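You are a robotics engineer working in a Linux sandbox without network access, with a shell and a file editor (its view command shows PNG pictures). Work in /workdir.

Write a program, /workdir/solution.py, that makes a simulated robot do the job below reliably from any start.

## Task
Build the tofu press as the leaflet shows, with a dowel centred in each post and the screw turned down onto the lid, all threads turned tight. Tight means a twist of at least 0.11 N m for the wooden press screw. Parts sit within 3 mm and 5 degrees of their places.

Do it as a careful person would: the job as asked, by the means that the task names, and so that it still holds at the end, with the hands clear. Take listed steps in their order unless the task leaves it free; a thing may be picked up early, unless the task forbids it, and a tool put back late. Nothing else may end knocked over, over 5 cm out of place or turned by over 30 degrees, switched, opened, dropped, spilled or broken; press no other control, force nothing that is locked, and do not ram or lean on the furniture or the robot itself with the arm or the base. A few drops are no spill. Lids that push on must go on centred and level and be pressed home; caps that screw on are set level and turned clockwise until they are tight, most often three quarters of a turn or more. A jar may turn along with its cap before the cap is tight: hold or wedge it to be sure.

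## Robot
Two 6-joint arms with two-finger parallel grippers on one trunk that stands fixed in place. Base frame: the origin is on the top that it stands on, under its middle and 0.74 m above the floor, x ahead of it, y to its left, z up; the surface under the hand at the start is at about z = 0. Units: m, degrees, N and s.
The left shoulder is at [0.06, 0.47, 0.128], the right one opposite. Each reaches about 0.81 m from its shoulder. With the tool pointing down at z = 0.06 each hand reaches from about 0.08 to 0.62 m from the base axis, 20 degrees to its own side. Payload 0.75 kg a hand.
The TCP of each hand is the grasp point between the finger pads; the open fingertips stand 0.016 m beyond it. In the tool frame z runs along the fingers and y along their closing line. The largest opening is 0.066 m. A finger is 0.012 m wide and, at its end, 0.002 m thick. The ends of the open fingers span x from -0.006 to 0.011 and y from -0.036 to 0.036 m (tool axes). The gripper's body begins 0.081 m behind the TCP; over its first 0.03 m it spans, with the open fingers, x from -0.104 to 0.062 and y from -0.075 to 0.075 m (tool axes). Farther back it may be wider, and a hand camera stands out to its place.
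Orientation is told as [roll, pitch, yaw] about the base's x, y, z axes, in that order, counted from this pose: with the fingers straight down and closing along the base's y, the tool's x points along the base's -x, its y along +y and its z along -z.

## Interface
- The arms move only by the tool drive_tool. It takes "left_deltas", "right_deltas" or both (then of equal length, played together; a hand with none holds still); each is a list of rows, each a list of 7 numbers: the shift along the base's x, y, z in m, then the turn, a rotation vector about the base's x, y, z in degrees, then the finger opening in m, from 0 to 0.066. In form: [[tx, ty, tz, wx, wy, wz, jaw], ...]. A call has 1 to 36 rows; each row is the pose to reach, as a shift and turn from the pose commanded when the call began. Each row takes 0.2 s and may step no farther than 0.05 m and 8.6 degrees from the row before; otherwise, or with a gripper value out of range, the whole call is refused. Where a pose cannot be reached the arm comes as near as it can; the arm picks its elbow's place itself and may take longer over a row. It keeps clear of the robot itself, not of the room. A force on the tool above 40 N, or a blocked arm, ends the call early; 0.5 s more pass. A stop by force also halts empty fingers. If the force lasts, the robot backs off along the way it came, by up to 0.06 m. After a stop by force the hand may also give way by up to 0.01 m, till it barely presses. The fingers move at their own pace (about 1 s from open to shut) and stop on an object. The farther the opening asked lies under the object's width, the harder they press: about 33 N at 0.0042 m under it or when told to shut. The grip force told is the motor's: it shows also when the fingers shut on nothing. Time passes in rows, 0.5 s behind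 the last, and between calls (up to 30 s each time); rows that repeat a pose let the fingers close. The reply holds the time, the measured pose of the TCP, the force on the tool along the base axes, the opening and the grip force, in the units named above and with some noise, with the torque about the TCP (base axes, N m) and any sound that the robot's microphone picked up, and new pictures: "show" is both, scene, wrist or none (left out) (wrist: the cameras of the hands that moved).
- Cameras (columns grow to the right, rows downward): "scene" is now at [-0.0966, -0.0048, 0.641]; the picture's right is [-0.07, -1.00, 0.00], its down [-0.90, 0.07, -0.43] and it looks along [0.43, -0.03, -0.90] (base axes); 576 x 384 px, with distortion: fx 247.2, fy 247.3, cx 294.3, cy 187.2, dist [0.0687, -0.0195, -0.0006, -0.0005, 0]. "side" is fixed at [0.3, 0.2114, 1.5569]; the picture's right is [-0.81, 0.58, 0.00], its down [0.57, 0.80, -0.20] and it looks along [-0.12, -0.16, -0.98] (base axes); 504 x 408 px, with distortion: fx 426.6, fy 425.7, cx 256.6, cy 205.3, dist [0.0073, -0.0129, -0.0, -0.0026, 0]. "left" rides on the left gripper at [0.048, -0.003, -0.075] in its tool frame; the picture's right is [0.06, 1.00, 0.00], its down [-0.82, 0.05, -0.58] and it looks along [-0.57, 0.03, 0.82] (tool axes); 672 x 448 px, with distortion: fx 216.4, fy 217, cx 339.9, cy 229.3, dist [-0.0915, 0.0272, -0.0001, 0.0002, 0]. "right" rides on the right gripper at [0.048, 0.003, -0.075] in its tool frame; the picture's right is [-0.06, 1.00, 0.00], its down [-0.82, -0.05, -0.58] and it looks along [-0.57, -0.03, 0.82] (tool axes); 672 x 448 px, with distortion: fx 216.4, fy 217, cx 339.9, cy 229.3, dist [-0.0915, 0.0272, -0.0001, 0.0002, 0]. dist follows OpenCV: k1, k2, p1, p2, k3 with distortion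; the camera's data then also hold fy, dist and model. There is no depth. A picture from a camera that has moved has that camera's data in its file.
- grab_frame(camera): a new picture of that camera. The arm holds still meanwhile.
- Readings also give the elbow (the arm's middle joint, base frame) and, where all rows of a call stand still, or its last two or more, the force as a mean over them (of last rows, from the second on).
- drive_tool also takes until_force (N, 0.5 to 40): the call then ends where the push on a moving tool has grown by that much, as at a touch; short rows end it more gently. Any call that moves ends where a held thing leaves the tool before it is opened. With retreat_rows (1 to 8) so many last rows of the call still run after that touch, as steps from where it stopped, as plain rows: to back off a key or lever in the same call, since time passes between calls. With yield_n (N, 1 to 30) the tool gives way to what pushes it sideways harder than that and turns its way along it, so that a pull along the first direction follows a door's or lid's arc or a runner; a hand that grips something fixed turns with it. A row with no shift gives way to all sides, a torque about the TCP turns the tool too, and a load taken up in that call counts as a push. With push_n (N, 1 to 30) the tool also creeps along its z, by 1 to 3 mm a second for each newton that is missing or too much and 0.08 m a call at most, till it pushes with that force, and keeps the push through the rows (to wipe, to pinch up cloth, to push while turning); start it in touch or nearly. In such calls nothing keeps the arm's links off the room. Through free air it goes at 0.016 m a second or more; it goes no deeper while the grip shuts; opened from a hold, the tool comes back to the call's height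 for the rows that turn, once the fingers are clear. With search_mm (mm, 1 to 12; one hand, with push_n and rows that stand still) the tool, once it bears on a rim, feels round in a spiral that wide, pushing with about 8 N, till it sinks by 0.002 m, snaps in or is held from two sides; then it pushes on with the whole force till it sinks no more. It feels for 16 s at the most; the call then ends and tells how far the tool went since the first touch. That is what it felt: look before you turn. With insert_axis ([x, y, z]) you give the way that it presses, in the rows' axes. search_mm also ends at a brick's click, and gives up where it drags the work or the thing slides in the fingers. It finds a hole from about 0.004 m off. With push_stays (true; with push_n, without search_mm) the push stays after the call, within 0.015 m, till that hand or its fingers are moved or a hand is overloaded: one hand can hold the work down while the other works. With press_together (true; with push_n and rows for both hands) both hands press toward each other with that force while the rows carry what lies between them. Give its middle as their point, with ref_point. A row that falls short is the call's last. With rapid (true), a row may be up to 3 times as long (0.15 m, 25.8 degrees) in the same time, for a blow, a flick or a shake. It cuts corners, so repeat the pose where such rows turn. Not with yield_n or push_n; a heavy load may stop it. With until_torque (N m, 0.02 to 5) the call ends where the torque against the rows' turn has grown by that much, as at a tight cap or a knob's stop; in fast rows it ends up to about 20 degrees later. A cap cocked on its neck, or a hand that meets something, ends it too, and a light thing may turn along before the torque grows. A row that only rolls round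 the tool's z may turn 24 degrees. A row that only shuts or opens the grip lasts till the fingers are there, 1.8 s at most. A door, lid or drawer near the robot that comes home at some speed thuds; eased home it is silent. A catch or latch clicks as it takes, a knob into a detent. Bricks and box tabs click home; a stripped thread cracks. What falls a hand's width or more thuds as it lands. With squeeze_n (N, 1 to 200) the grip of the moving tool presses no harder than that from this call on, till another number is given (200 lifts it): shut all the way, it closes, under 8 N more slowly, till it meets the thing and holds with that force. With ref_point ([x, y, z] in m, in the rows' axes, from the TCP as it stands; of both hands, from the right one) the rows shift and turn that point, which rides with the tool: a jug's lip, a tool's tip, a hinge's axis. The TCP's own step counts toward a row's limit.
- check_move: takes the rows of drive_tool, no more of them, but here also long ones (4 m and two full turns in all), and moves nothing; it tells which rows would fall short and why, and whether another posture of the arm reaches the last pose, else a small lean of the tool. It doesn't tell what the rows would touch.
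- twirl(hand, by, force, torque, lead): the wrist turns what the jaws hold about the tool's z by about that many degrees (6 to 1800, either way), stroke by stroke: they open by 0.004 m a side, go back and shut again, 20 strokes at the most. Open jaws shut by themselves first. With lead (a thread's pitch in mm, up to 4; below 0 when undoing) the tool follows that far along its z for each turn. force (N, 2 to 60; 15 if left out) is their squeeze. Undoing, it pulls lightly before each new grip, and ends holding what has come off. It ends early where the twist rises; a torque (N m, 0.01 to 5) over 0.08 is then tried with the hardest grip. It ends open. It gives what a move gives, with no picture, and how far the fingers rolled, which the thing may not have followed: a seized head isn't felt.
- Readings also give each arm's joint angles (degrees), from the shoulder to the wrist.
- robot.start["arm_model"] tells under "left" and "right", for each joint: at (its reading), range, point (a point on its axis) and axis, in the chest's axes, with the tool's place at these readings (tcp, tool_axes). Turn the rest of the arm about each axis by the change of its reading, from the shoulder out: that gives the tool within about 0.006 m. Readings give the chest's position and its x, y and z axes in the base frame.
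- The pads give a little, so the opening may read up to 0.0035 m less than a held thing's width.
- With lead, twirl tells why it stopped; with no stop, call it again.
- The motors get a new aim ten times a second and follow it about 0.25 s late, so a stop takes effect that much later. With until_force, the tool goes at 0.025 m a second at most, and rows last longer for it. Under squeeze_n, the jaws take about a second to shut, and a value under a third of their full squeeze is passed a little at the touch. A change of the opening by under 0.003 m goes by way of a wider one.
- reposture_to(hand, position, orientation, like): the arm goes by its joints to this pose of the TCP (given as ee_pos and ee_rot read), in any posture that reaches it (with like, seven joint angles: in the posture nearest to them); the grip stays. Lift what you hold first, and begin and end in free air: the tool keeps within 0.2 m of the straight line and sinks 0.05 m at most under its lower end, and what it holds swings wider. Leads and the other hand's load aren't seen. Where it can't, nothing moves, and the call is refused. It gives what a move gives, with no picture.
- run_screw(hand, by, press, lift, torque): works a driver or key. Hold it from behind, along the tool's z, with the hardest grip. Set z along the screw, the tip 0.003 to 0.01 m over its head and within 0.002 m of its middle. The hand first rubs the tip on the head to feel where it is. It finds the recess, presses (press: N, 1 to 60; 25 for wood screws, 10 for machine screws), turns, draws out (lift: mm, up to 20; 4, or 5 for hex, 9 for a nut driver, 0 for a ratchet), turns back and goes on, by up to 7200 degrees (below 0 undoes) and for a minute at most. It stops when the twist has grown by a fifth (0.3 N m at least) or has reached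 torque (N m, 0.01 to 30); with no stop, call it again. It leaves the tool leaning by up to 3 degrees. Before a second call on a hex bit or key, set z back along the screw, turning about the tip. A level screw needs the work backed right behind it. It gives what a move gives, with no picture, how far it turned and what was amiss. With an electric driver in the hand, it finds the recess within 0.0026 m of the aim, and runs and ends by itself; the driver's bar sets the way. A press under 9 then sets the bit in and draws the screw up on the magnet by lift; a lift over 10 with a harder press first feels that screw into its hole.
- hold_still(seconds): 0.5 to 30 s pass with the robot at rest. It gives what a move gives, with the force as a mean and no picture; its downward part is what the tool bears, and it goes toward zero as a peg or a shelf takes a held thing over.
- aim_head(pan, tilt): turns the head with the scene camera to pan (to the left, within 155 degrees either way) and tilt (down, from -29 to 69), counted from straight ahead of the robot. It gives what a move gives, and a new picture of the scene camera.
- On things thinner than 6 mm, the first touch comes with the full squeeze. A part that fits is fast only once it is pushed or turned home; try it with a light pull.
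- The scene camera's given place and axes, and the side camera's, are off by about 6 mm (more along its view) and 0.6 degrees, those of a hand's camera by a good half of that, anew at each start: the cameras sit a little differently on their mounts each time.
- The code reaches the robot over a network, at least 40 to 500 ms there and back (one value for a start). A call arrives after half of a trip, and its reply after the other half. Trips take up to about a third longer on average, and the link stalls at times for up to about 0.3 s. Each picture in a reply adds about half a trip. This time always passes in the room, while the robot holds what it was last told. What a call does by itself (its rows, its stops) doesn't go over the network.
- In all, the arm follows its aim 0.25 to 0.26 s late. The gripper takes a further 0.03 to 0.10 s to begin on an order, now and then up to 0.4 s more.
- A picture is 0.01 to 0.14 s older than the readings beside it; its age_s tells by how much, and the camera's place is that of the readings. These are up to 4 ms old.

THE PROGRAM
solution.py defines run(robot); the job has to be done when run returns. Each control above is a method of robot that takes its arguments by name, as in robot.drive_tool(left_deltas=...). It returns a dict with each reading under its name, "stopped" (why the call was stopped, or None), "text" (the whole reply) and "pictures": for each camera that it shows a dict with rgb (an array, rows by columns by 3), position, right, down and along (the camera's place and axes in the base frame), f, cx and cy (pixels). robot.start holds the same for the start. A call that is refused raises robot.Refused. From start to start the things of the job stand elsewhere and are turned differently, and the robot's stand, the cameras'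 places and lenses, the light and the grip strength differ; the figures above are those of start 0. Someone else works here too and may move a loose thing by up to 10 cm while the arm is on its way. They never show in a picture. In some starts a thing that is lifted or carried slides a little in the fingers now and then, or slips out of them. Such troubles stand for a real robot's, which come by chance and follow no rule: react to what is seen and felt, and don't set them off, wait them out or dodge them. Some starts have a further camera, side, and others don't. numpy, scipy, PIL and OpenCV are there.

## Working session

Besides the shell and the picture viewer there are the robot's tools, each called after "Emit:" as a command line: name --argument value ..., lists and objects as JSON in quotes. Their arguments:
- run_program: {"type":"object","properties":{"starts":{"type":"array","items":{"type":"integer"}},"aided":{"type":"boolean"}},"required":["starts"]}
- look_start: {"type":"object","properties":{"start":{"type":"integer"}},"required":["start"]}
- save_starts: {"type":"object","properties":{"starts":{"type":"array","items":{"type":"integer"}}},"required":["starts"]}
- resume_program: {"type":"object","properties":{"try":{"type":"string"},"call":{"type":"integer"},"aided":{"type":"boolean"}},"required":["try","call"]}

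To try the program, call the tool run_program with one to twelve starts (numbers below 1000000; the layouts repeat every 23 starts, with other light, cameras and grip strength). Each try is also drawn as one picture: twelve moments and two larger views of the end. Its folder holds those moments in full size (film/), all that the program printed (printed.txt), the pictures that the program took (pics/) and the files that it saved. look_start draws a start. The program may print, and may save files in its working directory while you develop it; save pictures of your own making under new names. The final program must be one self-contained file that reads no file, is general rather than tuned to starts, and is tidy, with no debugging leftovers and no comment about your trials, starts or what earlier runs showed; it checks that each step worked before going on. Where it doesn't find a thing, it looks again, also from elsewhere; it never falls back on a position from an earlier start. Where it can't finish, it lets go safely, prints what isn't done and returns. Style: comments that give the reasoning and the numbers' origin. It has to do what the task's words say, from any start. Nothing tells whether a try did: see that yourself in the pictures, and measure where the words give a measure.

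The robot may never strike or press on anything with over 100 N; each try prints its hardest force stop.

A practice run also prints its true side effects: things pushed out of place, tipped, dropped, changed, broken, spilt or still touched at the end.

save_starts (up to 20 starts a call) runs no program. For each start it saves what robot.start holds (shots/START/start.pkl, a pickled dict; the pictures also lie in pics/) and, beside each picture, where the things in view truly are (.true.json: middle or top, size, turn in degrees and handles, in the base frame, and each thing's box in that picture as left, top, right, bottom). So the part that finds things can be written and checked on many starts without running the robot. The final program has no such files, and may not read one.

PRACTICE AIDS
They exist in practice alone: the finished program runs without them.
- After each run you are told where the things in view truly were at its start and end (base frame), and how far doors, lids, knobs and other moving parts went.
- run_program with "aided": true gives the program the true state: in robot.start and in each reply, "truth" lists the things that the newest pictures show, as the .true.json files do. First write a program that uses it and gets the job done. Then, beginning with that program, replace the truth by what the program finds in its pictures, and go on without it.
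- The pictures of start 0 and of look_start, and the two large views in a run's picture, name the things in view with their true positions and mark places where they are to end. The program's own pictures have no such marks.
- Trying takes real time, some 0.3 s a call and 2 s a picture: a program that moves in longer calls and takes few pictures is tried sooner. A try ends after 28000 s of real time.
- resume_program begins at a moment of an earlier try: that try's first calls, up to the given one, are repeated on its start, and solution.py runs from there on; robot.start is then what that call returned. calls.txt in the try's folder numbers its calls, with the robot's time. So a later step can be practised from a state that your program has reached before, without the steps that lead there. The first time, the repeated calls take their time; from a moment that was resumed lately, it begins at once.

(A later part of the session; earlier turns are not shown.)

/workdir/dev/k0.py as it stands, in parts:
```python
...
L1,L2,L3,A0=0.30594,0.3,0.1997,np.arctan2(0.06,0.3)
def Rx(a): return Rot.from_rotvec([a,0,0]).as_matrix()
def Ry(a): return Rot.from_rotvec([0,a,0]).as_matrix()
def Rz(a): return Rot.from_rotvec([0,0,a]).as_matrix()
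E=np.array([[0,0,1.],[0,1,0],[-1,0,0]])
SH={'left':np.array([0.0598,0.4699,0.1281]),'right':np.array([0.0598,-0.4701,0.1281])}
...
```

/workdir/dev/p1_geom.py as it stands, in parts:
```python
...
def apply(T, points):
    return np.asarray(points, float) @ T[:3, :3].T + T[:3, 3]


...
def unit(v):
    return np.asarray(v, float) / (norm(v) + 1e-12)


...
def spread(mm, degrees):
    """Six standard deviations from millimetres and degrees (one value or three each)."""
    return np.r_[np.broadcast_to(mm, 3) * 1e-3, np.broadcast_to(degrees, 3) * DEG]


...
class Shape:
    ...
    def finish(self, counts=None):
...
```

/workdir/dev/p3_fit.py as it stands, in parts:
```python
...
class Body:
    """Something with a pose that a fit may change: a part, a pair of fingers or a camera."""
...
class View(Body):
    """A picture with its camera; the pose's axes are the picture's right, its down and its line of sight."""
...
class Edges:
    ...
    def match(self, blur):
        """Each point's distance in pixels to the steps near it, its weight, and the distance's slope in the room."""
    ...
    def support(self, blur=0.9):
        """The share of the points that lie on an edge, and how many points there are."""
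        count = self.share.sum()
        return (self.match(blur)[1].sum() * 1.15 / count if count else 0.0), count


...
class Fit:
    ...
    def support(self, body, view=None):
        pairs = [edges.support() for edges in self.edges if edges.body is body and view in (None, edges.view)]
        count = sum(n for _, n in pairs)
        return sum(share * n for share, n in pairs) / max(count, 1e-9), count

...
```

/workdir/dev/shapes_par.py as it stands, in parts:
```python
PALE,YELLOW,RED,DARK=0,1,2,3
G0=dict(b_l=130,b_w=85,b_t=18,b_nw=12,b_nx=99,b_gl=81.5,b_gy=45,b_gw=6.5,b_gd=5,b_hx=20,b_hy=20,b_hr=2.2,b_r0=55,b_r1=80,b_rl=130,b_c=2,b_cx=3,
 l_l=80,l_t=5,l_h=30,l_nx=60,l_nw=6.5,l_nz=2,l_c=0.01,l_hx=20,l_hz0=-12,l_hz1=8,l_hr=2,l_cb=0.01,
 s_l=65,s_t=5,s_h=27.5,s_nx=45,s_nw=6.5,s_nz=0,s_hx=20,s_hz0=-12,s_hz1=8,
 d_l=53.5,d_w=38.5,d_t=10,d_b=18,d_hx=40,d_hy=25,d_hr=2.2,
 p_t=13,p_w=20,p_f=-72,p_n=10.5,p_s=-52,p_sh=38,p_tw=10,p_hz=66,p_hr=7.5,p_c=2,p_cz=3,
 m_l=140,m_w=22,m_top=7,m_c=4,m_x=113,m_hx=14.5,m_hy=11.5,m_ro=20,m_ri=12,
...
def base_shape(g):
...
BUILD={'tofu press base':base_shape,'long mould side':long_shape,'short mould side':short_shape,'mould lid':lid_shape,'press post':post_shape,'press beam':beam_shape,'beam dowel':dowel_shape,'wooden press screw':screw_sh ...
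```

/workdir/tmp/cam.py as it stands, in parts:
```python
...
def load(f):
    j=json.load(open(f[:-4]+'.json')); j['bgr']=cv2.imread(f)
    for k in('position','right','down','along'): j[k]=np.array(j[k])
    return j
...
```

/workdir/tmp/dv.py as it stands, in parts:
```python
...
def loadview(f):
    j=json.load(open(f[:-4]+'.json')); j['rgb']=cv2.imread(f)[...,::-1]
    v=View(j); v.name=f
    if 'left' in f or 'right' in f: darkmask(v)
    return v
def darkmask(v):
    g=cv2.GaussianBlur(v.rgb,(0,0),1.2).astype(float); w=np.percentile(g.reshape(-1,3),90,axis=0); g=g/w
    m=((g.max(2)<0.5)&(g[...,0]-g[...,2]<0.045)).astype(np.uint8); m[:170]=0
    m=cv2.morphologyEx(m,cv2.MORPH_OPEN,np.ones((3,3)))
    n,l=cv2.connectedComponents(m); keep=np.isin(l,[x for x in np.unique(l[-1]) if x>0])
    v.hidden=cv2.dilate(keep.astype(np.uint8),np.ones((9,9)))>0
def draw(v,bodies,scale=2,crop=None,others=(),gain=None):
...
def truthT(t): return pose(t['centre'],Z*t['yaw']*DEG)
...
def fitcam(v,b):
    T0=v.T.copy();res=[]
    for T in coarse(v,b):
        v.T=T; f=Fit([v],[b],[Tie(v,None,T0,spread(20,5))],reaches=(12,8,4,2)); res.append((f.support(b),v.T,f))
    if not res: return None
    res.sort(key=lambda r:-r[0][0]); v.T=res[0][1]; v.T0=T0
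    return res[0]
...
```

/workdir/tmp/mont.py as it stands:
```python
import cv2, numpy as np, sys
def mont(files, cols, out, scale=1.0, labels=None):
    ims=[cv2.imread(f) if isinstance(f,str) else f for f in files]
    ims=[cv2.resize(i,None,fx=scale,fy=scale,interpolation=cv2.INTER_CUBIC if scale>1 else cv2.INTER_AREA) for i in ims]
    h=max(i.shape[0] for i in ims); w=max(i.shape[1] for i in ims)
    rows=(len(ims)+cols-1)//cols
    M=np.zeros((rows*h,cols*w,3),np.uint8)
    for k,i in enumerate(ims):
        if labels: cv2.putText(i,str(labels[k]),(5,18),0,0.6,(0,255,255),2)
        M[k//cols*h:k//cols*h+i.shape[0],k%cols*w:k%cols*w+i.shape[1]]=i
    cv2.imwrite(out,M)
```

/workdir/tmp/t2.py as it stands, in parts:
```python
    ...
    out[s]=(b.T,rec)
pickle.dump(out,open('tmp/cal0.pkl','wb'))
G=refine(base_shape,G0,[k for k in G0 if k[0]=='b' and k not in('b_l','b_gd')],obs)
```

```bash
cd /workdir; cat > tmp/t3.py <<'E'
from dv import *
exec(open('dev/k0.py').read().replace('class A','class A_').replace('E=np.array','EE=np.array').replace('@E\n','@EE\n').replace('@E.T','@EE.T'))
out=pickle.load(open('tmp/cal0.pkl','rb'))
def chain(h,q):
    A=Rz(q[0]); p1=SH[h]; p2=p1+A@Ry(q[1]+A0)@[0,0,L1]
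    F=A@Ry(q[1]+q[2]-np.pi/2); p3=p2+F@[L2,0,0]
    R=F@Rx(q[3])@Ry(q[4])@Rx(q[5])@EE
    ax=[Z,A@Y,A@Y,F@X,F@Rx(q[3])@Y,R[:,2]]; pt=[p1,p1,p2,p3,p3,p3]
    return ax,pt,R
U=np.array([1e3]*3+[57.3]*3)
for s,(Tb,rec) in out.items():
  for h in('right','left'):
    rs=[r for r in rec if r[0]==h]
    Yv=[];F={k:[] for k in('off','cam','base','grav','back','mount','gain','len')}; qp=None
    for r in rs:
        q,qc,T0,T=r[2:6]; ax,pt,R=chain(h,q); c=T0[:3,3]
        J=np.array([np.r_[np.cross(a,c-p),a] for a,p in zip(ax,pt)]).T
        Yv.append(gap(T,T0)); F['off'].append(J*DEG); F['cam'].append(np.kron(np.eye(2),R)*spread(1,1))
        F['base'].append(np.array([np.r_[X,0,0,0]*1e-3,np.r_[Y,0,0,0]*1e-3,np.r_[np.cross(Z,c-Tb[:3,3]),Z]*DEG]).T)
        ms=[(0.8,(pt[1]+pt[2])/2,1),(0.9,(pt[2]+pt[3])/2,2),(0.9,pt[3]+R[:,2]*0.09,5)]
        g=np.array([sum(np.cross(p-pt[j],-Z*9.81*m)@ax[j] for m,p,k in ms if k>=j) for j in range(6)])
        F['grav'].append(J*g*DEG)
        sg=np.tanh((q-qp)/DEG/0.3) if qp is not None else np.zeros(6); qp=q
        F['back'].append(J*sg*DEG)
        F['mount'].append(np.array([np.r_[np.cross(a,c-pt[0]),a]*DEG for a in (X,Y)]+[np.r_[a,0,0,0]*1e-3 for a in (X,Y,Z)]).T)
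        F['gain'].append(J*(q-np.radians([0,20,60,0,90,0]))*DEG)
        F['len'].append(np.array([np.r_[unit(pt[2]-pt[1]),0,0,0],np.r_[ax[3],0,0,0]]).T*1e-3)
    Yv=np.array(Yv); print(s,h,'raw mean',(Yv*U).mean(0),'sd',(Yv*U).std(0))
    W=1/spread(1,0.2)
    for keys in (['off','cam','base'],['off','cam','base','grav'],['off','cam','base','grav','back'],['off','cam','base','grav','back','gain'],['off','cam','base','grav','back','gain','mount','len']):
        A=np.concatenate([np.array(F[k]) for k in keys],2); pr=np.concatenate([np.broadcast_to({'off':3,'cam':[3,3,3,.4,.4,.4],'base':.3,'grav':2,'back':1,'mount':[.5,.5,3,3,3],'gain':1,'len':2}[k],F[k][0].shape[1]) for k in keys])
        Aw=(A*W[:,None]).reshape(-1,A.shape[2]); x=np.linalg.solve(Aw.T@Aw+np.diag(1/pr**2),Aw.T@(Yv*W).ravel())
        print('   ',keys[-1],((Yv-A@x)*U).std(0))
        if keys[-1]=='gain':
            i=0;t=''
            for k in keys: n=F[k][0].shape[1]; t+=f'{k} {x[i:i+n]} '; i+=n
    print('   ',t)
E
python3 tmp/t3.py
```

```text
10 right raw mean [ 3.   -2.8   5.33 -2.28  0.3  -2.35] sd [2.64 3.41 2.92 1.14 0.75 0.66]
    base [1.87 1.62 2.63 0.33 0.25 0.26]
    grav [1.95 1.55 2.2  0.36 0.22 0.28]
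    back [1.92 1.56 2.02 0.37 0.19 0.29]
    gain [1.88 1.53 1.9  0.38 0.18 0.26]
    len [1.66 1.34 1.43 0.31 0.18 0.19]
    off [ 0.38 -0.92 -5.34 -1.93  2.39  3.38] cam [ 3.64 -1.66 -6.34 -0.26  0.02  0.05] base [0.4  0.75 0.49] grav [ 0.    0.23  1.03 -1.07 -1.98  0.  ] back [ 0.01  0.16  0.    0.04 -0.03  0.02] gain [-0.17 -1.81 -0.57 -1.02 -1.14  0.03] 
10 left raw mean [ 0.78  1.66  2.83 -0.8   0.95  0.15] sd [2.27 2.73 1.96 0.47 0.32 0.22]
    base [1.08 1.45 1.35 0.33 0.16 0.11]
    grav [1.08 1.45 1.33 0.33 0.15 0.11]
    back [1.05 1.45 1.37 0.31 0.15 0.12]
    gain [1.04 1.42 1.35 0.31 0.15 0.11]
    len [1.02 1.37 1.28 0.31 0.14 0.08]
    off [ 0.42  0.51 -0.26 -1.34 -0.01  0.33] cam [-0.99  3.54 -2.41  0.12 -0.11 -0.05] base [-0.12  0.22  0.03] grav [ 0.   -0.07  0.05  0.7   0.7  -0.  ] back [ 0.01 -0.07 -0.05  0.06  0.03 -0.  ] gain [-0.05  0.59  0.29  0.39  0.6  -0.  ] 
16 right raw mean [ 0.53 -3.17  6.62 -0.34  0.3   0.25] sd [1.99 2.01 1.82 0.33 0.45 0.23]
    base [1.2  0.96 1.68 0.27 0.24 0.17]
    grav [1.23 0.91 1.73 0.25 0.22 0.18]
    back [1.23 0.9  1.7  0.25 0.22 0.18]
    gain [1.13 0.87 1.65 0.24 0.22 0.19]
    len [0.9  0.94 1.26 0.21 0.19 0.09]
    off [ 0.2   0.23  1.96  0.08  0.69 -0.07] cam [ 2.43  1.13 -5.97 -0.31 -0.29 -0.02] base [-0.04 -0.13  0.21] grav [ 0.   -0.02 -0.55  0.57 -0.72 -0.  ] back [ 0.03 -0.02  0.02  0.04  0.01 -0.02] gain [-0.28 -0.26 -0.3   0.09 -0.8  -0.  ] 
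16 left raw mean [ 6.34  5.31 -3.1   0.57  2.73 -0.49] sd [5.62 4.87 3.72 1.21 0.78 1.03]
    base [3.12 1.74 3.56 0.36 0.68 0.08]
    grav [3.12 1.73 3.38 0.39 0.65 0.08]
    back [3.13 1.72 3.39 0.39 0.62 0.13]
    gain [2.85 1.72 3.24 0.4  0.58 0.2 ]
    len [2.78 1.64 2.83 0.4  0.55 0.17]
    off [ 0.65  3.    3.7  -2.36  1.97  1.42] cam [-1.19  5.54  0.27  0.2  -0.16 -0.07] base [ 0.21 -0.27 -0.52] grav [ 0.   -0.35 -0.93 -0.2  -0.06 -0.  ] back [-0.01 -0.08 -0.07 -0.11 -0.03 -0.05] gain [-1.01  2.26  0.45 -0.24  0.36 -0.12] 
19 right raw mean [-5.91  8.61  2.15 -1.04 -3.55  2.94] sd [3.21 2.43 3.23 0.66 0.49 0.54]
    base [1.69 1.36 2.95 0.33 0.26 0.22]
    grav [1.72 1.36 2.55 0.35 0.25 0.24]
    back [1.57 1.25 2.56 0.33 0.21 0.24]
    gain [1.43 1.01 2.45 0.35 0.22 0.2 ]
    len [1.24 0.87 1.79 0.29 0.18 0.17]
    off [ 1.37 -0.72 -4.81 -2.64 -0.25 -3.03] cam [-1.4   1.18 -0.43 -0.08  0.12 -0.04] base [-0.12 -0.01 -1.06] grav [ 0.    0.18  0.95 -0.22 -2.38 -0.  ] back [ 0.01  0.24  0.13 -0.04 -0.    0.04] gain [ 0.15 -1.49 -0.98 -0.48 -1.54  0.02] 
19 left raw mean [ 0.67  0.49 -1.25 -1.98  1.46  0.75] sd [4.03 3.29 3.7  0.5  0.57 0.46]
    base [3.73 1.56 1.85 0.38 0.21 0.12]
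    grav [3.68 1.56 1.8  0.38 0.25 0.11]
    back [3.58 1.52 1.75 0.37 0.25 0.13]
    gain [3.41 1.4  1.66 0.37 0.22 0.19]
    len [3.3  1.43 1.61 0.37 0.2  0.14]
    off [ 1.44 -3.1   3.66 -2.45 -0.74 -0.47] cam [-2.66  0.78  4.71 -0.26  0.03  0.  ] base [-0.35  0.65 -0.38] grav [ 0.    0.36 -0.88  0.88  0.72  0.  ] back [-0.13  0.07  0.09  0.1   0.09  0.03] gain [ 0.81 -1.82  0.38  0.37  0.03 -0.03] 
```

```bash
cd /workdir; cat > tmp/t4.py <<'E'
exec(open('tmp/t3.py').read().split('U=np.array')[0])
def ridge(A,y,sd,pr):
    A2=A.reshape(-1,A.shape[2]); n=len(y); Hh=np.linalg.inv(A2.T@A2/sd**2+np.diag(1/pr**2)); x=Hh@A2.T@y.ravel()/sd**2
    r=y-A@x; loo=np.array([np.linalg.solve(np.eye(3)-A[i]@Hh@A[i].T/sd**2,r[i]) for i in range(n)])
    return x,r.std(0),loo.std(0)
for s,(Tb,rec) in out.items():
  for h in('right','left'):
    rs=[r for r in rec if r[0]==h]; yo=[];yp=[];F={k:[] for k in 'off cam yaw grav harm back camp const lin J jp'.split()};qp=None
    for r in rs:
        q,qc,T0,T=r[2:6]; ax,pt,R=chain(h,q); tcp=r[7][:3]; Jw=np.array(ax).T
        Jv=np.array([np.cross(a,tcp-p) for a,p in zip(ax,pt)]).T
        yo.append(gap(T,T0)[3:]/DEG); yp.append((apply(T@inv(T0),tcp)-tcp)*1e3)
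        ms=[(0.8,(pt[1]+pt[2])/2,1),(0.9,(pt[2]+pt[3])/2,2),(0.9,pt[3]+R[:,2]*0.09,5)]
        g=np.array([sum(np.cross(p-pt[j],-Z*9.81*m)@ax[j] for m,p,k in ms if k>=j) for j in range(6)])
        sg=np.tanh((q-qp)/DEG/0.3) if qp is not None else np.zeros(6); qp=q
        F['off'].append(Jw);F['cam'].append(R);F['grav'].append(Jw*g);F['harm'].append(np.c_[Jw*np.sin(q),Jw*np.cos(q)]);F['back'].append(Jw*sg)
        F['camp'].append(R);F['const'].append(np.eye(3));F['J'].append(Jv*17.45);F['lin'].append(np.kron(np.eye(3),(tcp-[0.3,0,0.24])/0.1)); F['jp'].append(Jv*sg*17.45)
    yo=np.array(yo);yp=np.array(yp)
    print(s,h,'rot',yo.mean(0),yo.std(0),'tcp',yp.mean(0),yp.std(0))
    PR=dict(off=3,cam=.4,grav=1,harm=1,back=.3,camp=4,const=4,J=1,lin=2,jp=.2)
    for y,sd,sets in((yo,.1,(['off','cam'],['off','cam','grav'],['off','cam','grav','back'],['off','cam','harm'])),(yp,.7,(['camp','const'],['camp','const','J'],['camp','const','lin'],['camp','const','lin','jp']))):
      for keys in sets:
        A=np.concatenate([np.array(F[k]) for k in keys],2); pr=np.concatenate([np.full(F[k][0].shape[1],PR[k]) for k in keys])
        x,a,b=ridge(A,y,sd,pr); print('   ',keys[-1],a,b,x if keys[-1] in('grav','const') else x[-6:] if keys[-1] in('back','jp') else '')
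E
python3 tmp/t4.py
```

```text
10 right rot [-2.28  0.3  -2.35] [1.14 0.75 0.66] tcp [ 3.75 -5.57  4.26] [2.8  3.14 2.06]
    cam [0.33 0.28 0.18] [0.35 0.3  0.19] 
    grav [0.27 0.25 0.14] [0.31 0.31 0.16] [ 0.59  2.47  2.47 -1.9   1.52  3.17 -0.24  0.05  0.06  0.   -0.14 -0.95  0.65  1.39  0.  ]
    back [0.27 0.22 0.15] [0.33 0.31 0.18] [ 0.01  0.28  0.19  0.06 -0.01  0.04]
    harm [0.24 0.23 0.12] [0.29 0.29 0.18] 
    const [1.32 1.18 2.3 ] [1.47 1.25 2.4 ] [ 3.51 -1.39 -1.16  3.37 -5.04  2.98]
    J [1.49 1.15 1.5 ] [1.8  1.29 1.71] 
    lin [1.   0.99 1.57] [1.28 1.2  1.88] 
    jp [0.99 0.96 1.55] [1.34 1.23 1.97] [ 0.06 -0.01 -0.03  0.04  0.    0.  ]
10 left rot [-0.8   0.95  0.15] [0.47 0.32 0.22] tcp [-0.27  0.82  3.21] [2.4  2.52 1.92]
    cam [0.33 0.16 0.09] [0.36 0.17 0.1 ] 
    grav [0.32 0.16 0.1 ] [0.37 0.18 0.11] [ 0.45 -1.17 -1.17 -1.34  0.26  0.2   0.09 -0.1   0.    0.    0.05  0.46  0.05 -0.83  0.  ]
    back [0.27 0.17 0.1 ] [0.35 0.2  0.13] [-0.03 -0.16  0.04  0.11  0.11 -0.02]
    harm [0.3  0.15 0.07] [0.38 0.19 0.08] 
    const [1.07 1.11 1.5 ] [1.14 1.21 1.57] [-1.11  3.13 -2.76 -0.67  0.07  0.61]
    J [0.89 1.01 1.  ] [1.03 1.16 1.12] 
    lin [0.89 0.96 1.22] [1.09 1.15 1.43] 
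    jp [0.89 0.92 1.2 ] [1.15 1.21 1.54] [-0.    0.02 -0.05 -0.09 -0.03  0.  ]
16 right rot [-0.34  0.3   0.25] [0.33 0.45 0.23] tcp [ 0.06 -3.68  6.58] [1.9  1.88 1.59]
    cam [0.27 0.25 0.09] [0.29 0.27 0.1 ] 
    grav [0.18 0.19 0.09] [0.21 0.22 0.1 ] [ 0.19  1.37  1.37  0.08  0.49 -0.03 -0.34 -0.29 -0.    0.   -0.21 -0.32  0.47 -0.3  -0.  ]
    back [0.16 0.18 0.09] [0.2  0.21 0.11] [-0.04  0.38  0.35  0.03  0.09  0.03]
    harm [0.17 0.17 0.07] [0.2  0.2  0.09] 
    const [0.89 0.73 1.47] [0.97 0.81 1.54] [ 1.9   1.6  -3.31  0.24 -2.27  3.59]
    J [0.67 0.74 1.22] [0.78 0.87 1.43] 
    lin [0.68 0.56 0.9 ] [0.85 0.71 1.06] 
    jp [0.66 0.46 0.82] [0.87 0.62 1.02] [ 0.05 -0.07 -0.12  0.06 -0.14 -0.  ]
16 left rot [ 0.57  2.73 -0.49] [1.21 0.78 1.03] tcp [ 2.98  6.42 -3.32] [5.55 5.05 4.65]
    cam [0.36 0.67 0.08] [0.39 0.73 0.08] 
    grav [0.38 0.64 0.09] [0.41 0.73 0.08] [ 1.39  0.86  0.86 -2.37  2.57  1.56  0.21 -0.15  0.03  0.   -0.01 -0.38  0.3  -1.   -0.  ]
    back [0.39 0.59 0.12] [0.46 0.74 0.13] [-0.05 -0.25 -0.24 -0.19 -0.11 -0.11]
    harm [0.39 0.59 0.15] [0.44 0.73 0.19] 
    const [3.04 2.75 5.06] [3.28 2.96 5.27] [-0.73  4.47 11.05  1.79  9.42  6.53]
    J [2.2  0.96 3.18] [2.42 1.14 3.47] 
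    lin [2.42 1.81 3.49] [2.87 2.18 4.13] 
    jp [2.24 1.86 3.38] [3.07 2.49 4.24] [ 0.13 -0.01  0.1   0.47 -0.    0.  ]
19 right rot [-1.04 -3.55  2.94] [0.66 0.49 0.54] tcp [-3.85  7.64  1.64] [2.12 2.25 3.22]
    cam [0.32 0.27 0.17] [0.35 0.29 0.18] 
    grav [0.25 0.22 0.15] [0.29 0.26 0.16] [ 0.31  2.61  2.61 -2.62 -1.27 -3.26 -0.15  0.14 -0.06  0.   -0.17 -0.98  0.64  1.44 -0.  ]
    back [0.23 0.18 0.14] [0.3  0.22 0.16] [-0.02  0.17 -0.04 -0.1  -0.01  0.05]
    harm [0.25 0.19 0.13] [0.31 0.27 0.21] 
    const [1.8  2.13 3.06] [2.01 2.28 3.2 ] [-1.06  0.65 -3.16 -3.08  8.36 -1.14]
    J [1.28 0.73 1.62] [1.5  0.83 1.82] 
    lin [1.53 1.38 2.49] [1.89 1.68 2.9 ] 
    jp [1.44 1.18 2.46] [1.93 1.56 3.01] [ 0.05  0.14  0.17  0.12  0.32 -0.  ]
19 left rot [-1.98  1.46  0.75] [0.5  0.57 0.46] tcp [-0.57 -1.63 -0.79] [4.74 2.87 3.88]
    cam [0.38 0.2  0.08] [0.4  0.21 0.09] 
    grav [0.35 0.19 0.08] [0.41 0.23 0.09] [ 0.13 -2.42 -2.42 -2.36 -0.78 -0.58 -0.27  0.03 -0.01  0.    0.08  1.04 -0.14 -0.34 -0.  ]
    back [0.34 0.19 0.07] [0.43 0.24 0.09] [-0.    0.03 -0.07  0.09  0.05  0.04]
    harm [0.36 0.16 0.09] [0.42 0.21 0.1 ] 
    const [4.51 1.87 3.89] [4.92 2.02 4.08] [-2.54  0.82  0.29 -1.2  -1.68 -0.58]
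    J [3.18 1.27 1.26] [3.65 1.47 1.42] 
    lin [3.71 1.38 3.04] [4.55 1.64 3.43] 
    jp [3.54 1.33 3.  ] [4.79 1.92 3.63] [-0.21  0.1   0.13 -0.12  0.02  0.  ]
```

```bash
cd /workdir; sed -i 's/b_t=18,b_nw=12,b_nx=99,b_gl=81.5,b_gy=45,b_gw=6.5,b_gd=5,b_hx=20,b_hy=20,b_hr=2.2,b_r0=55,b_r1=80,b_rl=130,b_c=2,b_cx=3/b_t=18,b_nw=11.5,b_nx=98.6,b_gl=80.75,b_gy=45.05,b_gw=5.7,b_gd=5,b_hx=20,b_hy=24,b_hr=2.2,b_r0=56,b_r1=81,b_rl=127.6,b_c=3.5,b_cx=3.5/' dev/shapes_par.py
cat > tmp/t5.py <<'E'
from dv import *
out=pickle.load(open('tmp/cal0.pkl','rb'))
for s in (10,16,19):
    L=[l for l in pickle.load(open(f'runs/007_start{s}/log.pkl','rb'))[1:] if l['tag'].startswith('pic')]
    b=Body(out[s][0],base_shape(G0).finish()); rec=out[s][1]; new=[]
    HH={h:[np.zeros((4,4)),np.zeros(4)] for h in('left','right')}
    for l,r in zip(L,rec):
        v=View(l['o']['pictures'][l['h']]); darkmask(v); v.T=r[5]
        f=Fit([v],[b],[Tie(v,None,r[4],spread(20,5))],reaches=(4,2,2))
        new.append(r[:5]+(v.T,f.support(b),r[7],f.covariance,l['o']['pictures'][l['h']]['age_s']))
        e=f.edges[0]; a,w,sl,P=e.match(0.8); C=np.c_[sl,np.cross(P-b.T[:3,3],sl)]; d=(e.pixels-v.centre)/v.focal
        rad=(e.normals*d).sum(1)*v.focal[0]
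        A=np.c_[e.normals,rad*0.01,rad*0.01*(d*d).sum(1)]
        Ci=np.linalg.inv(C.T@(w[:,None]*C)); AC=A.T@(w[:,None]*C)
        HH[l['h']][0]+=A.T@(w[:,None]*A)-AC@Ci@AC.T; HH[l['h']][1]+=A.T@(w*a)-AC@Ci@(C.T@(w*a))
    print(s,v.focal,v.centre,v.dist)
    for h in HH: print(h,'dcx dcy df% dk1%',np.linalg.solve(*HH[h]),np.sqrt(np.diag(np.linalg.inv(HH[h][0])))*0.3)
    print('rms',np.sqrt((w*a*a).sum()/w.sum()),'cov',np.median([np.sqrt(np.diag(r[8]))/spread(1,1) for r in new],0),'moved',np.std([gap(a[5],c[5])/spread(1,1) for a,c in zip(new,rec)],0))
    out[s]=(b.T,new)
pickle.dump(out,open('tmp/cal1.pkl','wb'))
E
python3 tmp/t5.py; sed -i 's/cal0/cal1/' tmp/t3.py; python3 tmp/t3.py | grep -v "back \[.*\]$"
```

```text
10 [216.4 217. ] [339.9 229.3] [-0.09  0.03 -0.    0.    0.  ]
left dcx dcy df% dk1% [-0.3  -1.36 -1.01 -0.36] [0.07 0.13 0.05 0.04]
right dcx dcy df% dk1% [-0.36 -0.84 -0.7  -0.03] [0.07 0.14 0.06 0.04]
rms 0.21606352220231814 cov [1.14 1.07 0.66 0.24 0.19 0.08] moved [1.53 1.23 2.62 0.38 0.23 0.13]
16 [216.4 217. ] [339.9 229.3] [-0.09  0.03 -0.    0.    0.  ]
left dcx dcy df% dk1% [-0.01  0.98 -0.4  -0.61] [0.07 0.13 0.05 0.03]
right dcx dcy df% dk1% [-0.48 -0.91 -0.39 -0.05] [0.06 0.11 0.05 0.03]
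rms 0.42387077609368257 cov [1.12 1.12 0.67 0.2  0.22 0.07] moved [2.04 1.29 2.12 0.32 0.45 0.11]
19 [216.4 217. ] [339.9 229.3] [-0.09  0.03 -0.    0.    0.  ]
left dcx dcy df% dk1% [-0.15 -0.45 -0.45 -0.21] [0.06 0.1  0.04 0.03]
right dcx dcy df% dk1% [-0.59 -1.88 -0.8   0.04] [0.08 0.14 0.06 0.04]
rms 0.2426558224047743 cov [1.05 0.98 0.75 0.21 0.18 0.08] moved [1.48 1.59 2.91 0.49 0.25 0.12]
10 right raw mean [ 3.16 -3.34  3.73 -2.04  0.34 -2.36] sd [2.45 3.45 1.89 1.11 0.72 0.63]
    base [0.78 1.05 1.52 0.18 0.13 0.09]
    grav [0.81 0.97 1.25 0.19 0.12 0.11]
    gain [0.82 0.89 1.21 0.19 0.11 0.13]
    len [0.64 0.72 0.89 0.18 0.12 0.08]
    off [ 0.39  0.16 -3.88 -1.8   1.87  3.32] cam [ 4.13 -2.04 -5.47 -0.35 -0.1   0.07] base [0.34 0.61 0.55] grav [ 0.    0.05  0.77 -0.38 -0.6   0.  ] back [0.02 0.07 0.01 0.02 0.01 0.01] gain [-0.25 -0.37 -0.08 -0.38 -0.18  0.03] 
10 left raw mean [ 1.39  1.2   2.79 -0.74  1.05  0.1 ] sd [2.89 2.91 3.19 0.62 0.28 0.26]
    base [1.43 1.27 3.09 0.39 0.18 0.18]
    grav [1.28 1.09 3.03 0.37 0.15 0.18]
    gain [1.17 1.09 2.95 0.37 0.16 0.18]
    len [1.06 1.02 2.67 0.35 0.14 0.13]
    off [ 0.45  1.35 -0.82 -1.37  0.14  0.4 ] cam [-1.26  4.11 -3.01  0.2  -0.07 -0.05] base [-0.27  0.51  0.04] grav [ 0.   -0.18  0.23  0.07 -1.37 -0.  ] back [-0.01 -0.1  -0.06 -0.03 -0.04 -0.05] gain [-0.03  0.05 -0.69  0.16 -0.86  0.02] 
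16 right raw mean [-0.07 -3.45  5.48 -0.22  0.12  0.28] sd [2.32 2.11 1.17 0.44 0.44 0.24]
    base [0.52 0.53 0.63 0.13 0.1  0.07]
    grav [0.52 0.52 0.63 0.13 0.1  0.07]
    gain [0.51 0.56 0.62 0.11 0.09 0.06]
    len [0.45 0.52 0.48 0.09 0.09 0.06]
    off [ 0.01 -0.    0.42 -0.1   0.48  0.01] cam [ 3.12  0.71 -4.6  -0.4  -0.47 -0.02] base [-0.03 -0.12  0.26] grav [ 0.   -0.03 -0.1   0.05 -0.54 -0.  ] back [ 0.01  0.01  0.05  0.02  0.04 -0.03] gain [-0.03  0.1  -0.07 -0.03 -0.31 -0.  ] 
16 left raw mean [ 7.01  5.75 -4.55  0.43  2.94 -0.45] sd [4.05 4.34 2.21 1.35 0.45 1.01]
    base [1.2  1.18 1.56 0.26 0.29 0.1 ]
    grav [1.18 1.16 1.5  0.26 0.27 0.1 ]
    gain [1.05 1.21 1.44 0.24 0.24 0.12]
    len [1.06 1.18 1.38 0.24 0.24 0.12]
    off [ 1.53  2.21  0.93 -2.52  2.28  1.28] cam [-1.27  5.19  2.73  0.11 -0.23 -0.06] base [ 0.08  0.03 -0.7 ] grav [ 0.   -0.24 -0.23 -0.83 -0.94 -0.  ] back [-0.02 -0.04 -0.01 -0.07 -0.03 -0.04] gain [-0.25  1.28 -0.13 -0.29 -0.46 -0.06] 
19 right raw mean [-6.08  7.68 -0.3  -0.66 -3.59  2.88] sd [2.65 2.33 2.7  0.62 0.48 0.5 ]
    base [0.7  0.73 1.54 0.17 0.13 0.1 ]
    grav [0.74 0.75 1.15 0.18 0.13 0.1 ]
    gain [0.66 0.63 0.94 0.19 0.11 0.11]
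    len [0.66 0.58 0.59 0.17 0.1  0.1 ]
    off [ 1.27  0.77 -4.87 -2.52 -0.96 -3.09] cam [-1.21  0.55  1.27 -0.22  0.05 -0.05] base [-0.24 -0.22 -1.07] grav [ 0.   -0.08  1.13  0.01 -1.31 -0.  ] back [-0.01  0.05 -0.03 -0.02 -0.01  0.03] gain [ 0.19  0.51 -0.45 -0.12 -0.45 -0.01] 
19 left raw mean [ 1.28  0.29 -0.9  -1.93  1.56  0.71] sd [3.77 2.96 2.38 0.6  0.63 0.48]
    base [3.38 1.37 1.39 0.29 0.18 0.07]
    grav [3.31 1.27 1.58 0.27 0.17 0.07]
    gain [3.14 1.04 1.42 0.27 0.16 0.17]
    len [3.07 1.12 1.15 0.23 0.13 0.1 ]
    off [ 1.25 -1.08  1.99 -2.59 -0.7   0.02] cam [-1.84  1.22  2.85 -0.19 -0.09 -0.  ] base [-0.55  0.92 -0.14] grav [ 0.    0.11 -0.4   0.22 -1.38  0.  ] back [-0.1  -0.   -0.06  0.03 -0.12 -0.01] gain [ 0.49 -1.37 -0.63  0.05 -1.02  0.02] 
```

```bash
cd /workdir; cat > tmp/t6.py <<'E'
from dv import *
out=pickle.load(open('tmp/cal1.pkl','rb'))
obs=[]
for s in (10,16,19):
    L=[l for l in pickle.load(open(f'runs/007_start{s}/log.pkl','rb'))[1:] if l['tag'].startswith('pic')]
    b=Body(out[s][0],None)
    for l,r in zip(L,out[s][1]):
        v=View(l['o']['pictures'][l['h']]); darkmask(v); v.T=r[5]; v.key=(s,l['h']); v.r=r; obs.append((v,b))
names='b_w b_t b_nw b_nx b_gl b_gy b_gw b_hx b_hy b_hr b_r1 b_rl b_c b_cx'.split()
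G=dict(G0); counts=base_shape(G).finish().counts; keys=sorted({v.key for v,_ in obs}); K=np.zeros(6)
for it in range(4):
    sh=base_shape(G).finish(counts); D=[]
    for n in names:
        g=dict(G);g[n]+=0.01;D.append((base_shape(g).finish(counts).points-sh.points)/0.01)
    D=np.array(D); n=len(names)+7; HH={k:[np.zeros((n,n)),np.zeros(n)] for k in keys}
    for v,b in obs:
        b.shape=sh
        f=Fit([v],[b],[Tie(v,None,v.r[4],spread(20,5))],reaches=(3,2) if it==0 else (2,)); v.f=f
        e=f.edges[0]; a,w,sl,P=e.match(0.8); C=np.c_[sl,np.cross(P-b.T[:3,3],sl)]; d=(e.pixels-v.centre)/v.focal; r2=(d*d).sum(1)
        rad=(e.normals*d).sum(1)*v.focal[0]; gr=v.rgb.mean(2)
        sg=np.tanh((v.at(gr,e.pixels+2*e.normals)-v.at(gr,e.pixels-2*e.normals))/(v.at(gr,e.pixels)+10)*2)
        A=np.c_[np.einsum('knj,nj->nk',D[:,e.index]@b.T[:3,:3].T,sl),e.normals,e.normals*d,rad*0.01*r2,rad*0.01*r2*r2,sg]
        Ci=np.linalg.inv(C.T@(w[:,None]*C)); AC=A.T@(w[:,None]*C)
        HH[v.key][0]+=A.T@(w[:,None]*A)-AC@Ci@AC.T; HH[v.key][1]+=A.T@(w*a)-AC@Ci@(C.T@(w*a))
    x=np.linalg.solve(sum(h[0] for h in HH.values()),sum(h[1] for h in HH.values())); m=len(names)
    for nn,dx in zip(names,x): G[nn]+=dx
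    for v,b in obs: v.centre+=x[m:m+2]; v.focal+=x[m+2:m+4]; v.dist=v.dist+[x[m+4]*.01,x[m+5]*.01,0,0,0]
    print(v.centre,v.focal,v.dist[:2]*100,'bias',x[-1],', '.join(f'{n}={G[n]:.2f}' for n in names))
for k in keys: print(k,np.linalg.solve(HH[k][0][m:,m:],HH[k][1][m:]))
for s in out: out[s]=(out[s][0],[v.r[:5]+(v.T,v.f.support(b),v.r[7]) for v,b in obs if v.key[0]==s])
pickle.dump(out,open('tmp/cal2.pkl','wb'))
E
python3 tmp/t6.py; sed -i 's/cal1/cal2/' tmp/t3.py; python3 tmp/t3.py | grep  "base\|len"
```

```text
[339.51 227.82] [214.71 215.85] [-9.22  2.64] bias -0.04667388769817149 b_w=85.01, b_t=17.68, b_nw=11.53, b_nx=98.59, b_gl=80.79, b_gy=45.07, b_gw=5.73, b_hx=19.99, b_hy=24.03, b_hr=2.29, b_r1=80.67, b_rl=127.32, b_c=3.59, b_cx=3.35
[339.42 227.66] [214.45 215.69] [-9.23  2.67] bias -0.05900320306439928 b_w=85.02, b_t=17.64, b_nw=11.54, b_nx=98.59, b_gl=80.80, b_gy=45.08, b_gw=5.74, b_hx=19.99, b_hy=24.03, b_hr=2.27, b_r1=80.46, b_rl=127.11, b_c=3.71, b_cx=3.37
[339.44 227.63] [214.41 215.55] [-9.2   2.64] bias -0.04529937660216191 b_w=85.03, b_t=17.62, b_nw=11.55, b_nx=98.59, b_gl=80.80, b_gy=45.08, b_gw=5.73, b_hx=19.99, b_hy=24.04, b_hr=2.29, b_r1=80.27, b_rl=127.01, b_c=3.67, b_cx=3.25
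[339.49 227.58] [214.38 215.46] [-9.17  2.64] bias -0.05443172596932449 b_w=85.03, b_t=17.65, b_nw=11.57, b_nx=98.57, b_gl=80.81, b_gy=45.09, b_gw=5.74, b_hx=20.00, b_hy=24.04, b_hr=2.31, b_r1=80.10, b_rl=127.01, b_c=3.65, b_cx=3.17
(10, 'left') [-0.02 -2.13 -2.59 -2.02  0.03 -0.21 -0.04]
(10, 'right') [ 0.27  0.94  0.79  0.47 -0.02  0.08 -0.07]
(16, 'left') [ 0.16 -1.87 -1.52 -0.65 -0.08  0.01 -0.02]
(16, 'right') [-0.33  0.24  0.5   0.28  0.07  0.03 -0.01]
(19, 'left') [ 0.14 -0.33 -0.26  0.05  0.14 -0.05 -0.08]
(19, 'right') [ 0.16  0.37  1.11  0.52 -0.1   0.15 -0.06]
    base [0.77 1.17 1.44 0.22 0.14 0.08]
    len [0.74 0.89 1.07 0.21 0.13 0.05]
    off [ 0.61  0.6  -2.4  -1.75  1.65  3.23] cam [ 4.49 -2.55 -2.96 -0.35 -0.03  0.08] base [0.35 0.65 0.47] grav [ 0.   -0.    0.45  0.27 -0.34  0.  ] back [ 0.02  0.04  0.03 -0.01  0.04 -0.  ] gain [-0.48 -0.33 -0.18  0.06 -0.17  0.02] 
    base [1.21 1.38 2.46 0.36 0.2  0.14]
    len [1.04 1.02 2.12 0.34 0.15 0.11]
    off [ 0.17  2.16 -1.21 -1.38  0.09  0.49] cam [-1.3   3.66 -0.64  0.2   0.11 -0.04] base [-0.19  0.33  0.14] grav [ 0.   -0.3   0.36  0.69 -2.25  0.  ] back [-0.03 -0.12 -0.13 -0.03 -0.08 -0.05] gain [-0.3   0.63 -0.79  0.39 -1.04  0.01] 
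    base [0.65 0.91 0.88 0.2  0.13 0.11]
    len [0.49 0.85 0.85 0.16 0.12 0.09]
    off [ 0.14 -0.07  1.06 -0.2   0.36  0.04] cam [ 3.36  0.18 -1.4  -0.41 -0.4  -0.01] base [ 0.01 -0.03  0.24] grav [ 0.   -0.03 -0.22  0.15 -0.42  0.  ] back [-0.01  0.    0.05 -0.01  0.05 -0.06] gain [-0.09 -0.06 -0.15  0.04 -0.39 -0.01] 
    base [0.84 1.   0.98 0.23 0.17 0.08]
    len [0.7  0.67 0.83 0.15 0.15 0.08]
    off [ 1.19  1.53  0.6  -2.42  2.34  1.12] cam [-1.27  5.11  4.81  0.25 -0.07 -0.04] base [ 0.14 -0.07 -0.77] grav [ 0.   -0.14 -0.17 -0.11 -1.43 -0.  ] back [-0.02  0.   -0.02 -0.04 -0.02 -0.04] gain [-0.48  0.31 -0.17  0.12 -0.6  -0.02] 
    base [0.47 0.82 1.21 0.2  0.11 0.09]
    len [0.47 0.6  0.74 0.18 0.08 0.06]
    off [ 1.51  1.37 -3.73 -2.47 -1.25 -3.12] cam [-0.92 -0.09  3.79 -0.25  0.14 -0.05] base [-0.24 -0.22 -1.07] grav [ 0.   -0.16  0.9   0.22 -0.92 -0.  ] back [-0.    0.01 -0.05  0.01 -0.02  0.  ] gain [-0.06  0.75 -0.38 -0.03 -0.15 -0.02] 
    base [3.22 1.3  1.12 0.25 0.19 0.08]
    len [2.95 1.   0.97 0.17 0.12 0.12]
    off [ 0.92 -0.02  1.96 -2.6  -0.95  0.06] cam [-1.89  1.03  5.07 -0.12  0.06  0.01] base [-0.45  0.75 -0.09] grav [ 0.   -0.05 -0.3   0.58 -1.51  0.  ] back [-0.09  0.01 -0.04  0.04 -0.13 -0.05] gain [ 0.17 -0.58 -0.73  0.2  -0.87  0.03] 
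```

```bash
cd /workdir; cat > tmp/t7.py <<'E'
from dv import *
out=pickle.load(open('tmp/cal2.pkl','rb'))
G0.update(b_t=17.7,b_r1=80,b_rl=127)
for s in (10,16,19):
  L=[l for l in pickle.load(open(f'runs/007_start{s}/log.pkl','rb'))[1:] if l['tag'].startswith('pic')]
  b=Body(out[s][0],base_shape(G0).finish()); new=[]
  for h in('right','left'):
    obs=[]
    for l,r in zip(L,out[s][1]):
        if l['h']!=h: continue
        v=View(l['o']['pictures'][l['h']]); darkmask(v); v.T=r[5]; v.r=r; v.centre+=[-.4,-1.5]; v.focal-=[2,1.5]; obs.append(v)
    for it in range(4):
        HH=[[np.zeros((3,3)),np.zeros(3)] for k in range(3)]; rms=[]
        for i,v in enumerate(obs):
            f=Fit([v],[b],[Tie(v,None,v.r[4],spread(20,5))],reaches=(2,)); v.f=f
            e=f.edges[0]; a,w,sl,P=e.match(0.8); C=np.c_[sl,np.cross(P-b.T[:3,3],sl)]; d=(e.pixels-v.centre)/v.focal
            A=np.c_[e.normals,(e.normals*d).sum(1)]; Ci=np.linalg.inv(C.T@(w[:,None]*C)); AC=A.T@(w[:,None]*C); k=i*3//len(obs)
            HH[k][0]+=A.T@(w[:,None]*A)-AC@Ci@AC.T; HH[k][1]+=A.T@(w*a)-AC@Ci@(C.T@(w*a)); rms.append(np.sqrt((w*a*a).sum()/w.sum()))
        x=np.linalg.solve(sum(h[0] for h in HH),sum(h[1] for h in HH))
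        for v in obs: v.centre+=x[:2]; v.focal+=x[2]
    print(s,h,v.centre,v.focal,[np.linalg.solve(*h) for h in HH],'rms',np.percentile(rms,[10,50,90]))
    new+=[v.r[:5]+(v.T,v.f.support(b),v.r[7]) for v in obs]
    if (s,h)==(10,'left'): mont([draw(v,[b],2,5) for v in obs[1:5]],2,'tmp/a.png')
  out[s]=(b.T,new)
pickle.dump(out,open('tmp/cal3.pkl','wb'))
E
python3 tmp/t7.py; sed -i 's/cal2/cal3/' tmp/t3.py; cat >> tmp/t3.py <<'E'
    if (s,h) in((19,'left'),(10,'left')):
        for r,e in list(zip(rs,(Yv-A@x)*U))[:32]:
            if np.abs(e[:3]).max()>2.2: print('      base',r[1],np.degrees(r[2]).round(),e,np.round(r[6],2))
E
python3 tmp/t3.py | grep  "base\|len" | grep -v off
```

```text
10 right [339.55 227.44] [214.7 215.8] [array([ 0.21, -0.13, -0.27]), array([-0.04,  0.53,  0.23]), array([-0.24, -0.42,  0.02])] rms [0.15 0.22 0.36]
10 left [339.76 226.07] [214.12 215.22] [array([-0.21,  0.1 ,  0.13]), array([-1.46, -2.22, -3.31]), array([ 0.67, -0.31,  0.14])] rms [0.2  0.31 0.45]
16 right [339.04 227.24] [214.86 215.96] [array([-0.35,  0.46,  0.31]), array([-0.15, -0.38, -0.24]), array([ 0.32, -0.13, -0.31])] rms [0.11 0.16 0.29]
16 left [339.24 226.9 ] [214.13 215.23] [array([0.22, 0.62, 0.67]), array([-0.46, -0.8 , -1.61]), array([-0.07,  0.42,  0.19])] rms [0.16 0.29 0.49]
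19 right [339.59 226.52] [214.76 215.86] [array([0.45, 0.06, 0.17]), array([-0.11, -0.22, -0.02]), array([ 0.16, -0.09,  0.13])] rms [0.15 0.25 0.35]
19 left [339.57 227.82] [215.38 216.48] [array([-0.06,  0.4 ,  0.46]), array([ 0.6 , -0.47, -0.72]), array([-0.71, -0.5 , -0.76])] rms [0.15 0.23 0.35]
    base [0.86 1.04 1.24 0.19 0.17 0.1 ]
    len [0.81 0.79 0.94 0.19 0.15 0.06]
    base [1.16 1.28 1.94 0.33 0.23 0.14]
    len [0.93 1.01 1.7  0.31 0.14 0.1 ]
      base pic [-36. -13. 113. -19.  61.  67.] [ 2.65  0.11 -6.61 -0.92  0.09 -0.42] [  0.87 524.43]
      base pic [ -40.    4.   91.  -21.   62. -154.] [-1.54  3.2  -1.52 -0.61 -0.22 -0.02] [  0.95 404.83]
      base pic [-50.  -9.  97. -11.  88. -36.] [ 1.73 -1.95  3.88  0.68  0.24  0.03] [  0.92 514.05]
    base [0.55 0.77 0.97 0.18 0.12 0.08]
    len [0.45 0.78 0.88 0.15 0.11 0.07]
    base [0.72 1.02 1.   0.2  0.15 0.08]
    len [0.69 0.77 0.71 0.14 0.13 0.07]
    base [0.48 0.89 1.31 0.24 0.13 0.09]
    len [0.58 0.77 0.94 0.22 0.1  0.07]
    base [3.28 1.2  0.99 0.21 0.16 0.05]
    len [3.   0.98 0.78 0.14 0.09 0.1 ]
      base pic [ -40.    3.   91.  -21.   62. -154.] [-3.53  1.64 -1.3  -0.26 -0.16 -0.26] [  0.97 455.29]
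      base pic [-48.  24.  61. -28.  76. 135.] [15.69  1.45  0.49  0.02  0.04 -0.16] [  0.85 380.89]
      base pic [-77.  26.  51.  27.  87.  97.] [-2.34  0.39 -0.51  0.06  0.01 -0.08] [  0.98 479.82]
      base pic [-40. -12.  99. -22.  81. -49.] [ 0.35 -2.44  2.76  0.42  0.2  -0.08] [  0.93 536.66]
      base pic [ -42.   13.   68.  -10.   80. -142.] [-0.93  2.37 -0.72 -0.28  0.01 -0.01] [  0.97 463.53]
```

```bash
cd /workdir
sed -i 's/b_t=18,/b_t=17.8,/; s/b_r1=81,b_rl=127.6/b_r1=80,b_rl=127/' dev/shapes_par.py
python3 - <<'E'
import re
s=open('/workdir/tmp/dv.py').read()
s=s.replace("if 'left' in f or 'right' in f: darkmask(v)","if 'left' in f or 'right' in f: darkmask(v); v.centre+=[-.4,-2]; v.focal-=[1.7,1.2]")
open('/workdir/tmp/dv.py','w').write(s)
E
cat > tmp/t8.py <<'E'
from dv import *
TT={}
for t in json.load(open('shots/0/pics/000_scene.true.json'))['things']: TT.setdefault(t['name'],[]).append(truthT(t))
jobs=[('press post',1,'028_right'),('press post',1,'036_right'),('press post',0,'040_right'),('press beam',0,'040_right'),('press beam',0,'044_right'),('wooden press screw',0,'052_right'),('wooden press screw',0,'056_right'),
('mould lid',0,'059_left'),('mould lid',0,'063_left'),('long mould side',1,'071_left'),('long mould side',0,'071_left'),('short mould side',0,'067_left')]
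ims=[]
for n,i,f in jobs:
    b=Body(TT[n][i],BUILD[n](G0).finish()); v=loadview(f'runs/004_start0/pics/{f}.png'); r=fitcam(v,b); print(n,f,r[0])
    ims.append(draw(v,[b],3,6))
def pack(ims,W=1500):
    rows=[];cur=[];w=0
    for i in ims:
        if w+i.shape[1]>W and cur: rows.append(cur);cur=[];w=0
        cur.append(i);w+=i.shape[1]
    rows.append(cur); H=sum(max(i.shape[0] for i in r) for r in rows); M=np.zeros((H,max(sum(i.shape[1] for i in r) for r in rows),3),np.uint8); y=0
    for r in rows:
        x=0
        for i in r: M[y:y+i.shape[0],x:x+i.shape[1]]=i; x+=i.shape[1]
        y+=max(i.shape[0] for i in r)
    return M
cv2.imwrite('tmp/a.png',pack([ims[k] for k in (0,1,2,5,6,8,3,7,9,11)],1700))
E
sed -n '/^def pack/,/return M/p' tmp/t8.py >> tmp/mont.py; python3 tmp/t8.py
```

```text
press post 028_right (np.float64(0.8179286402916172), np.float64(156.16055975940873))
press post 036_right (np.float64(0.7467786989109358), np.float64(228.32882747453414))
press post 040_right (np.float64(0.8449322023573551), np.float64(80.0))
press beam 040_right (np.float64(0.8686639527545472), np.float64(267.7479072785511))
press beam 044_right (np.float64(0.8504838938257553), np.float64(326.61779836217903))
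wooden press screw 052_right (np.float64(0.7555377208601959), np.float64(101.0))
wooden press screw 056_right (np.float64(0.9231737275660954), np.float64(52.418286959022886))
mould lid 059_left (np.float64(0.7690369112251217), np.float64(182.0))
mould lid 063_left (np.float64(0.6335610345210726), np.float64(262.5517414005706))
long mould side 071_left (np.float64(0.8524285716646627), np.float64(236.46163400285604))
long mould side 071_left (np.float64(0.9379284697687943), np.float64(199.1923094408852))
short mould side 067_left (np.float64(0.8535242878146544), np.float64(192.1751225602058))
```

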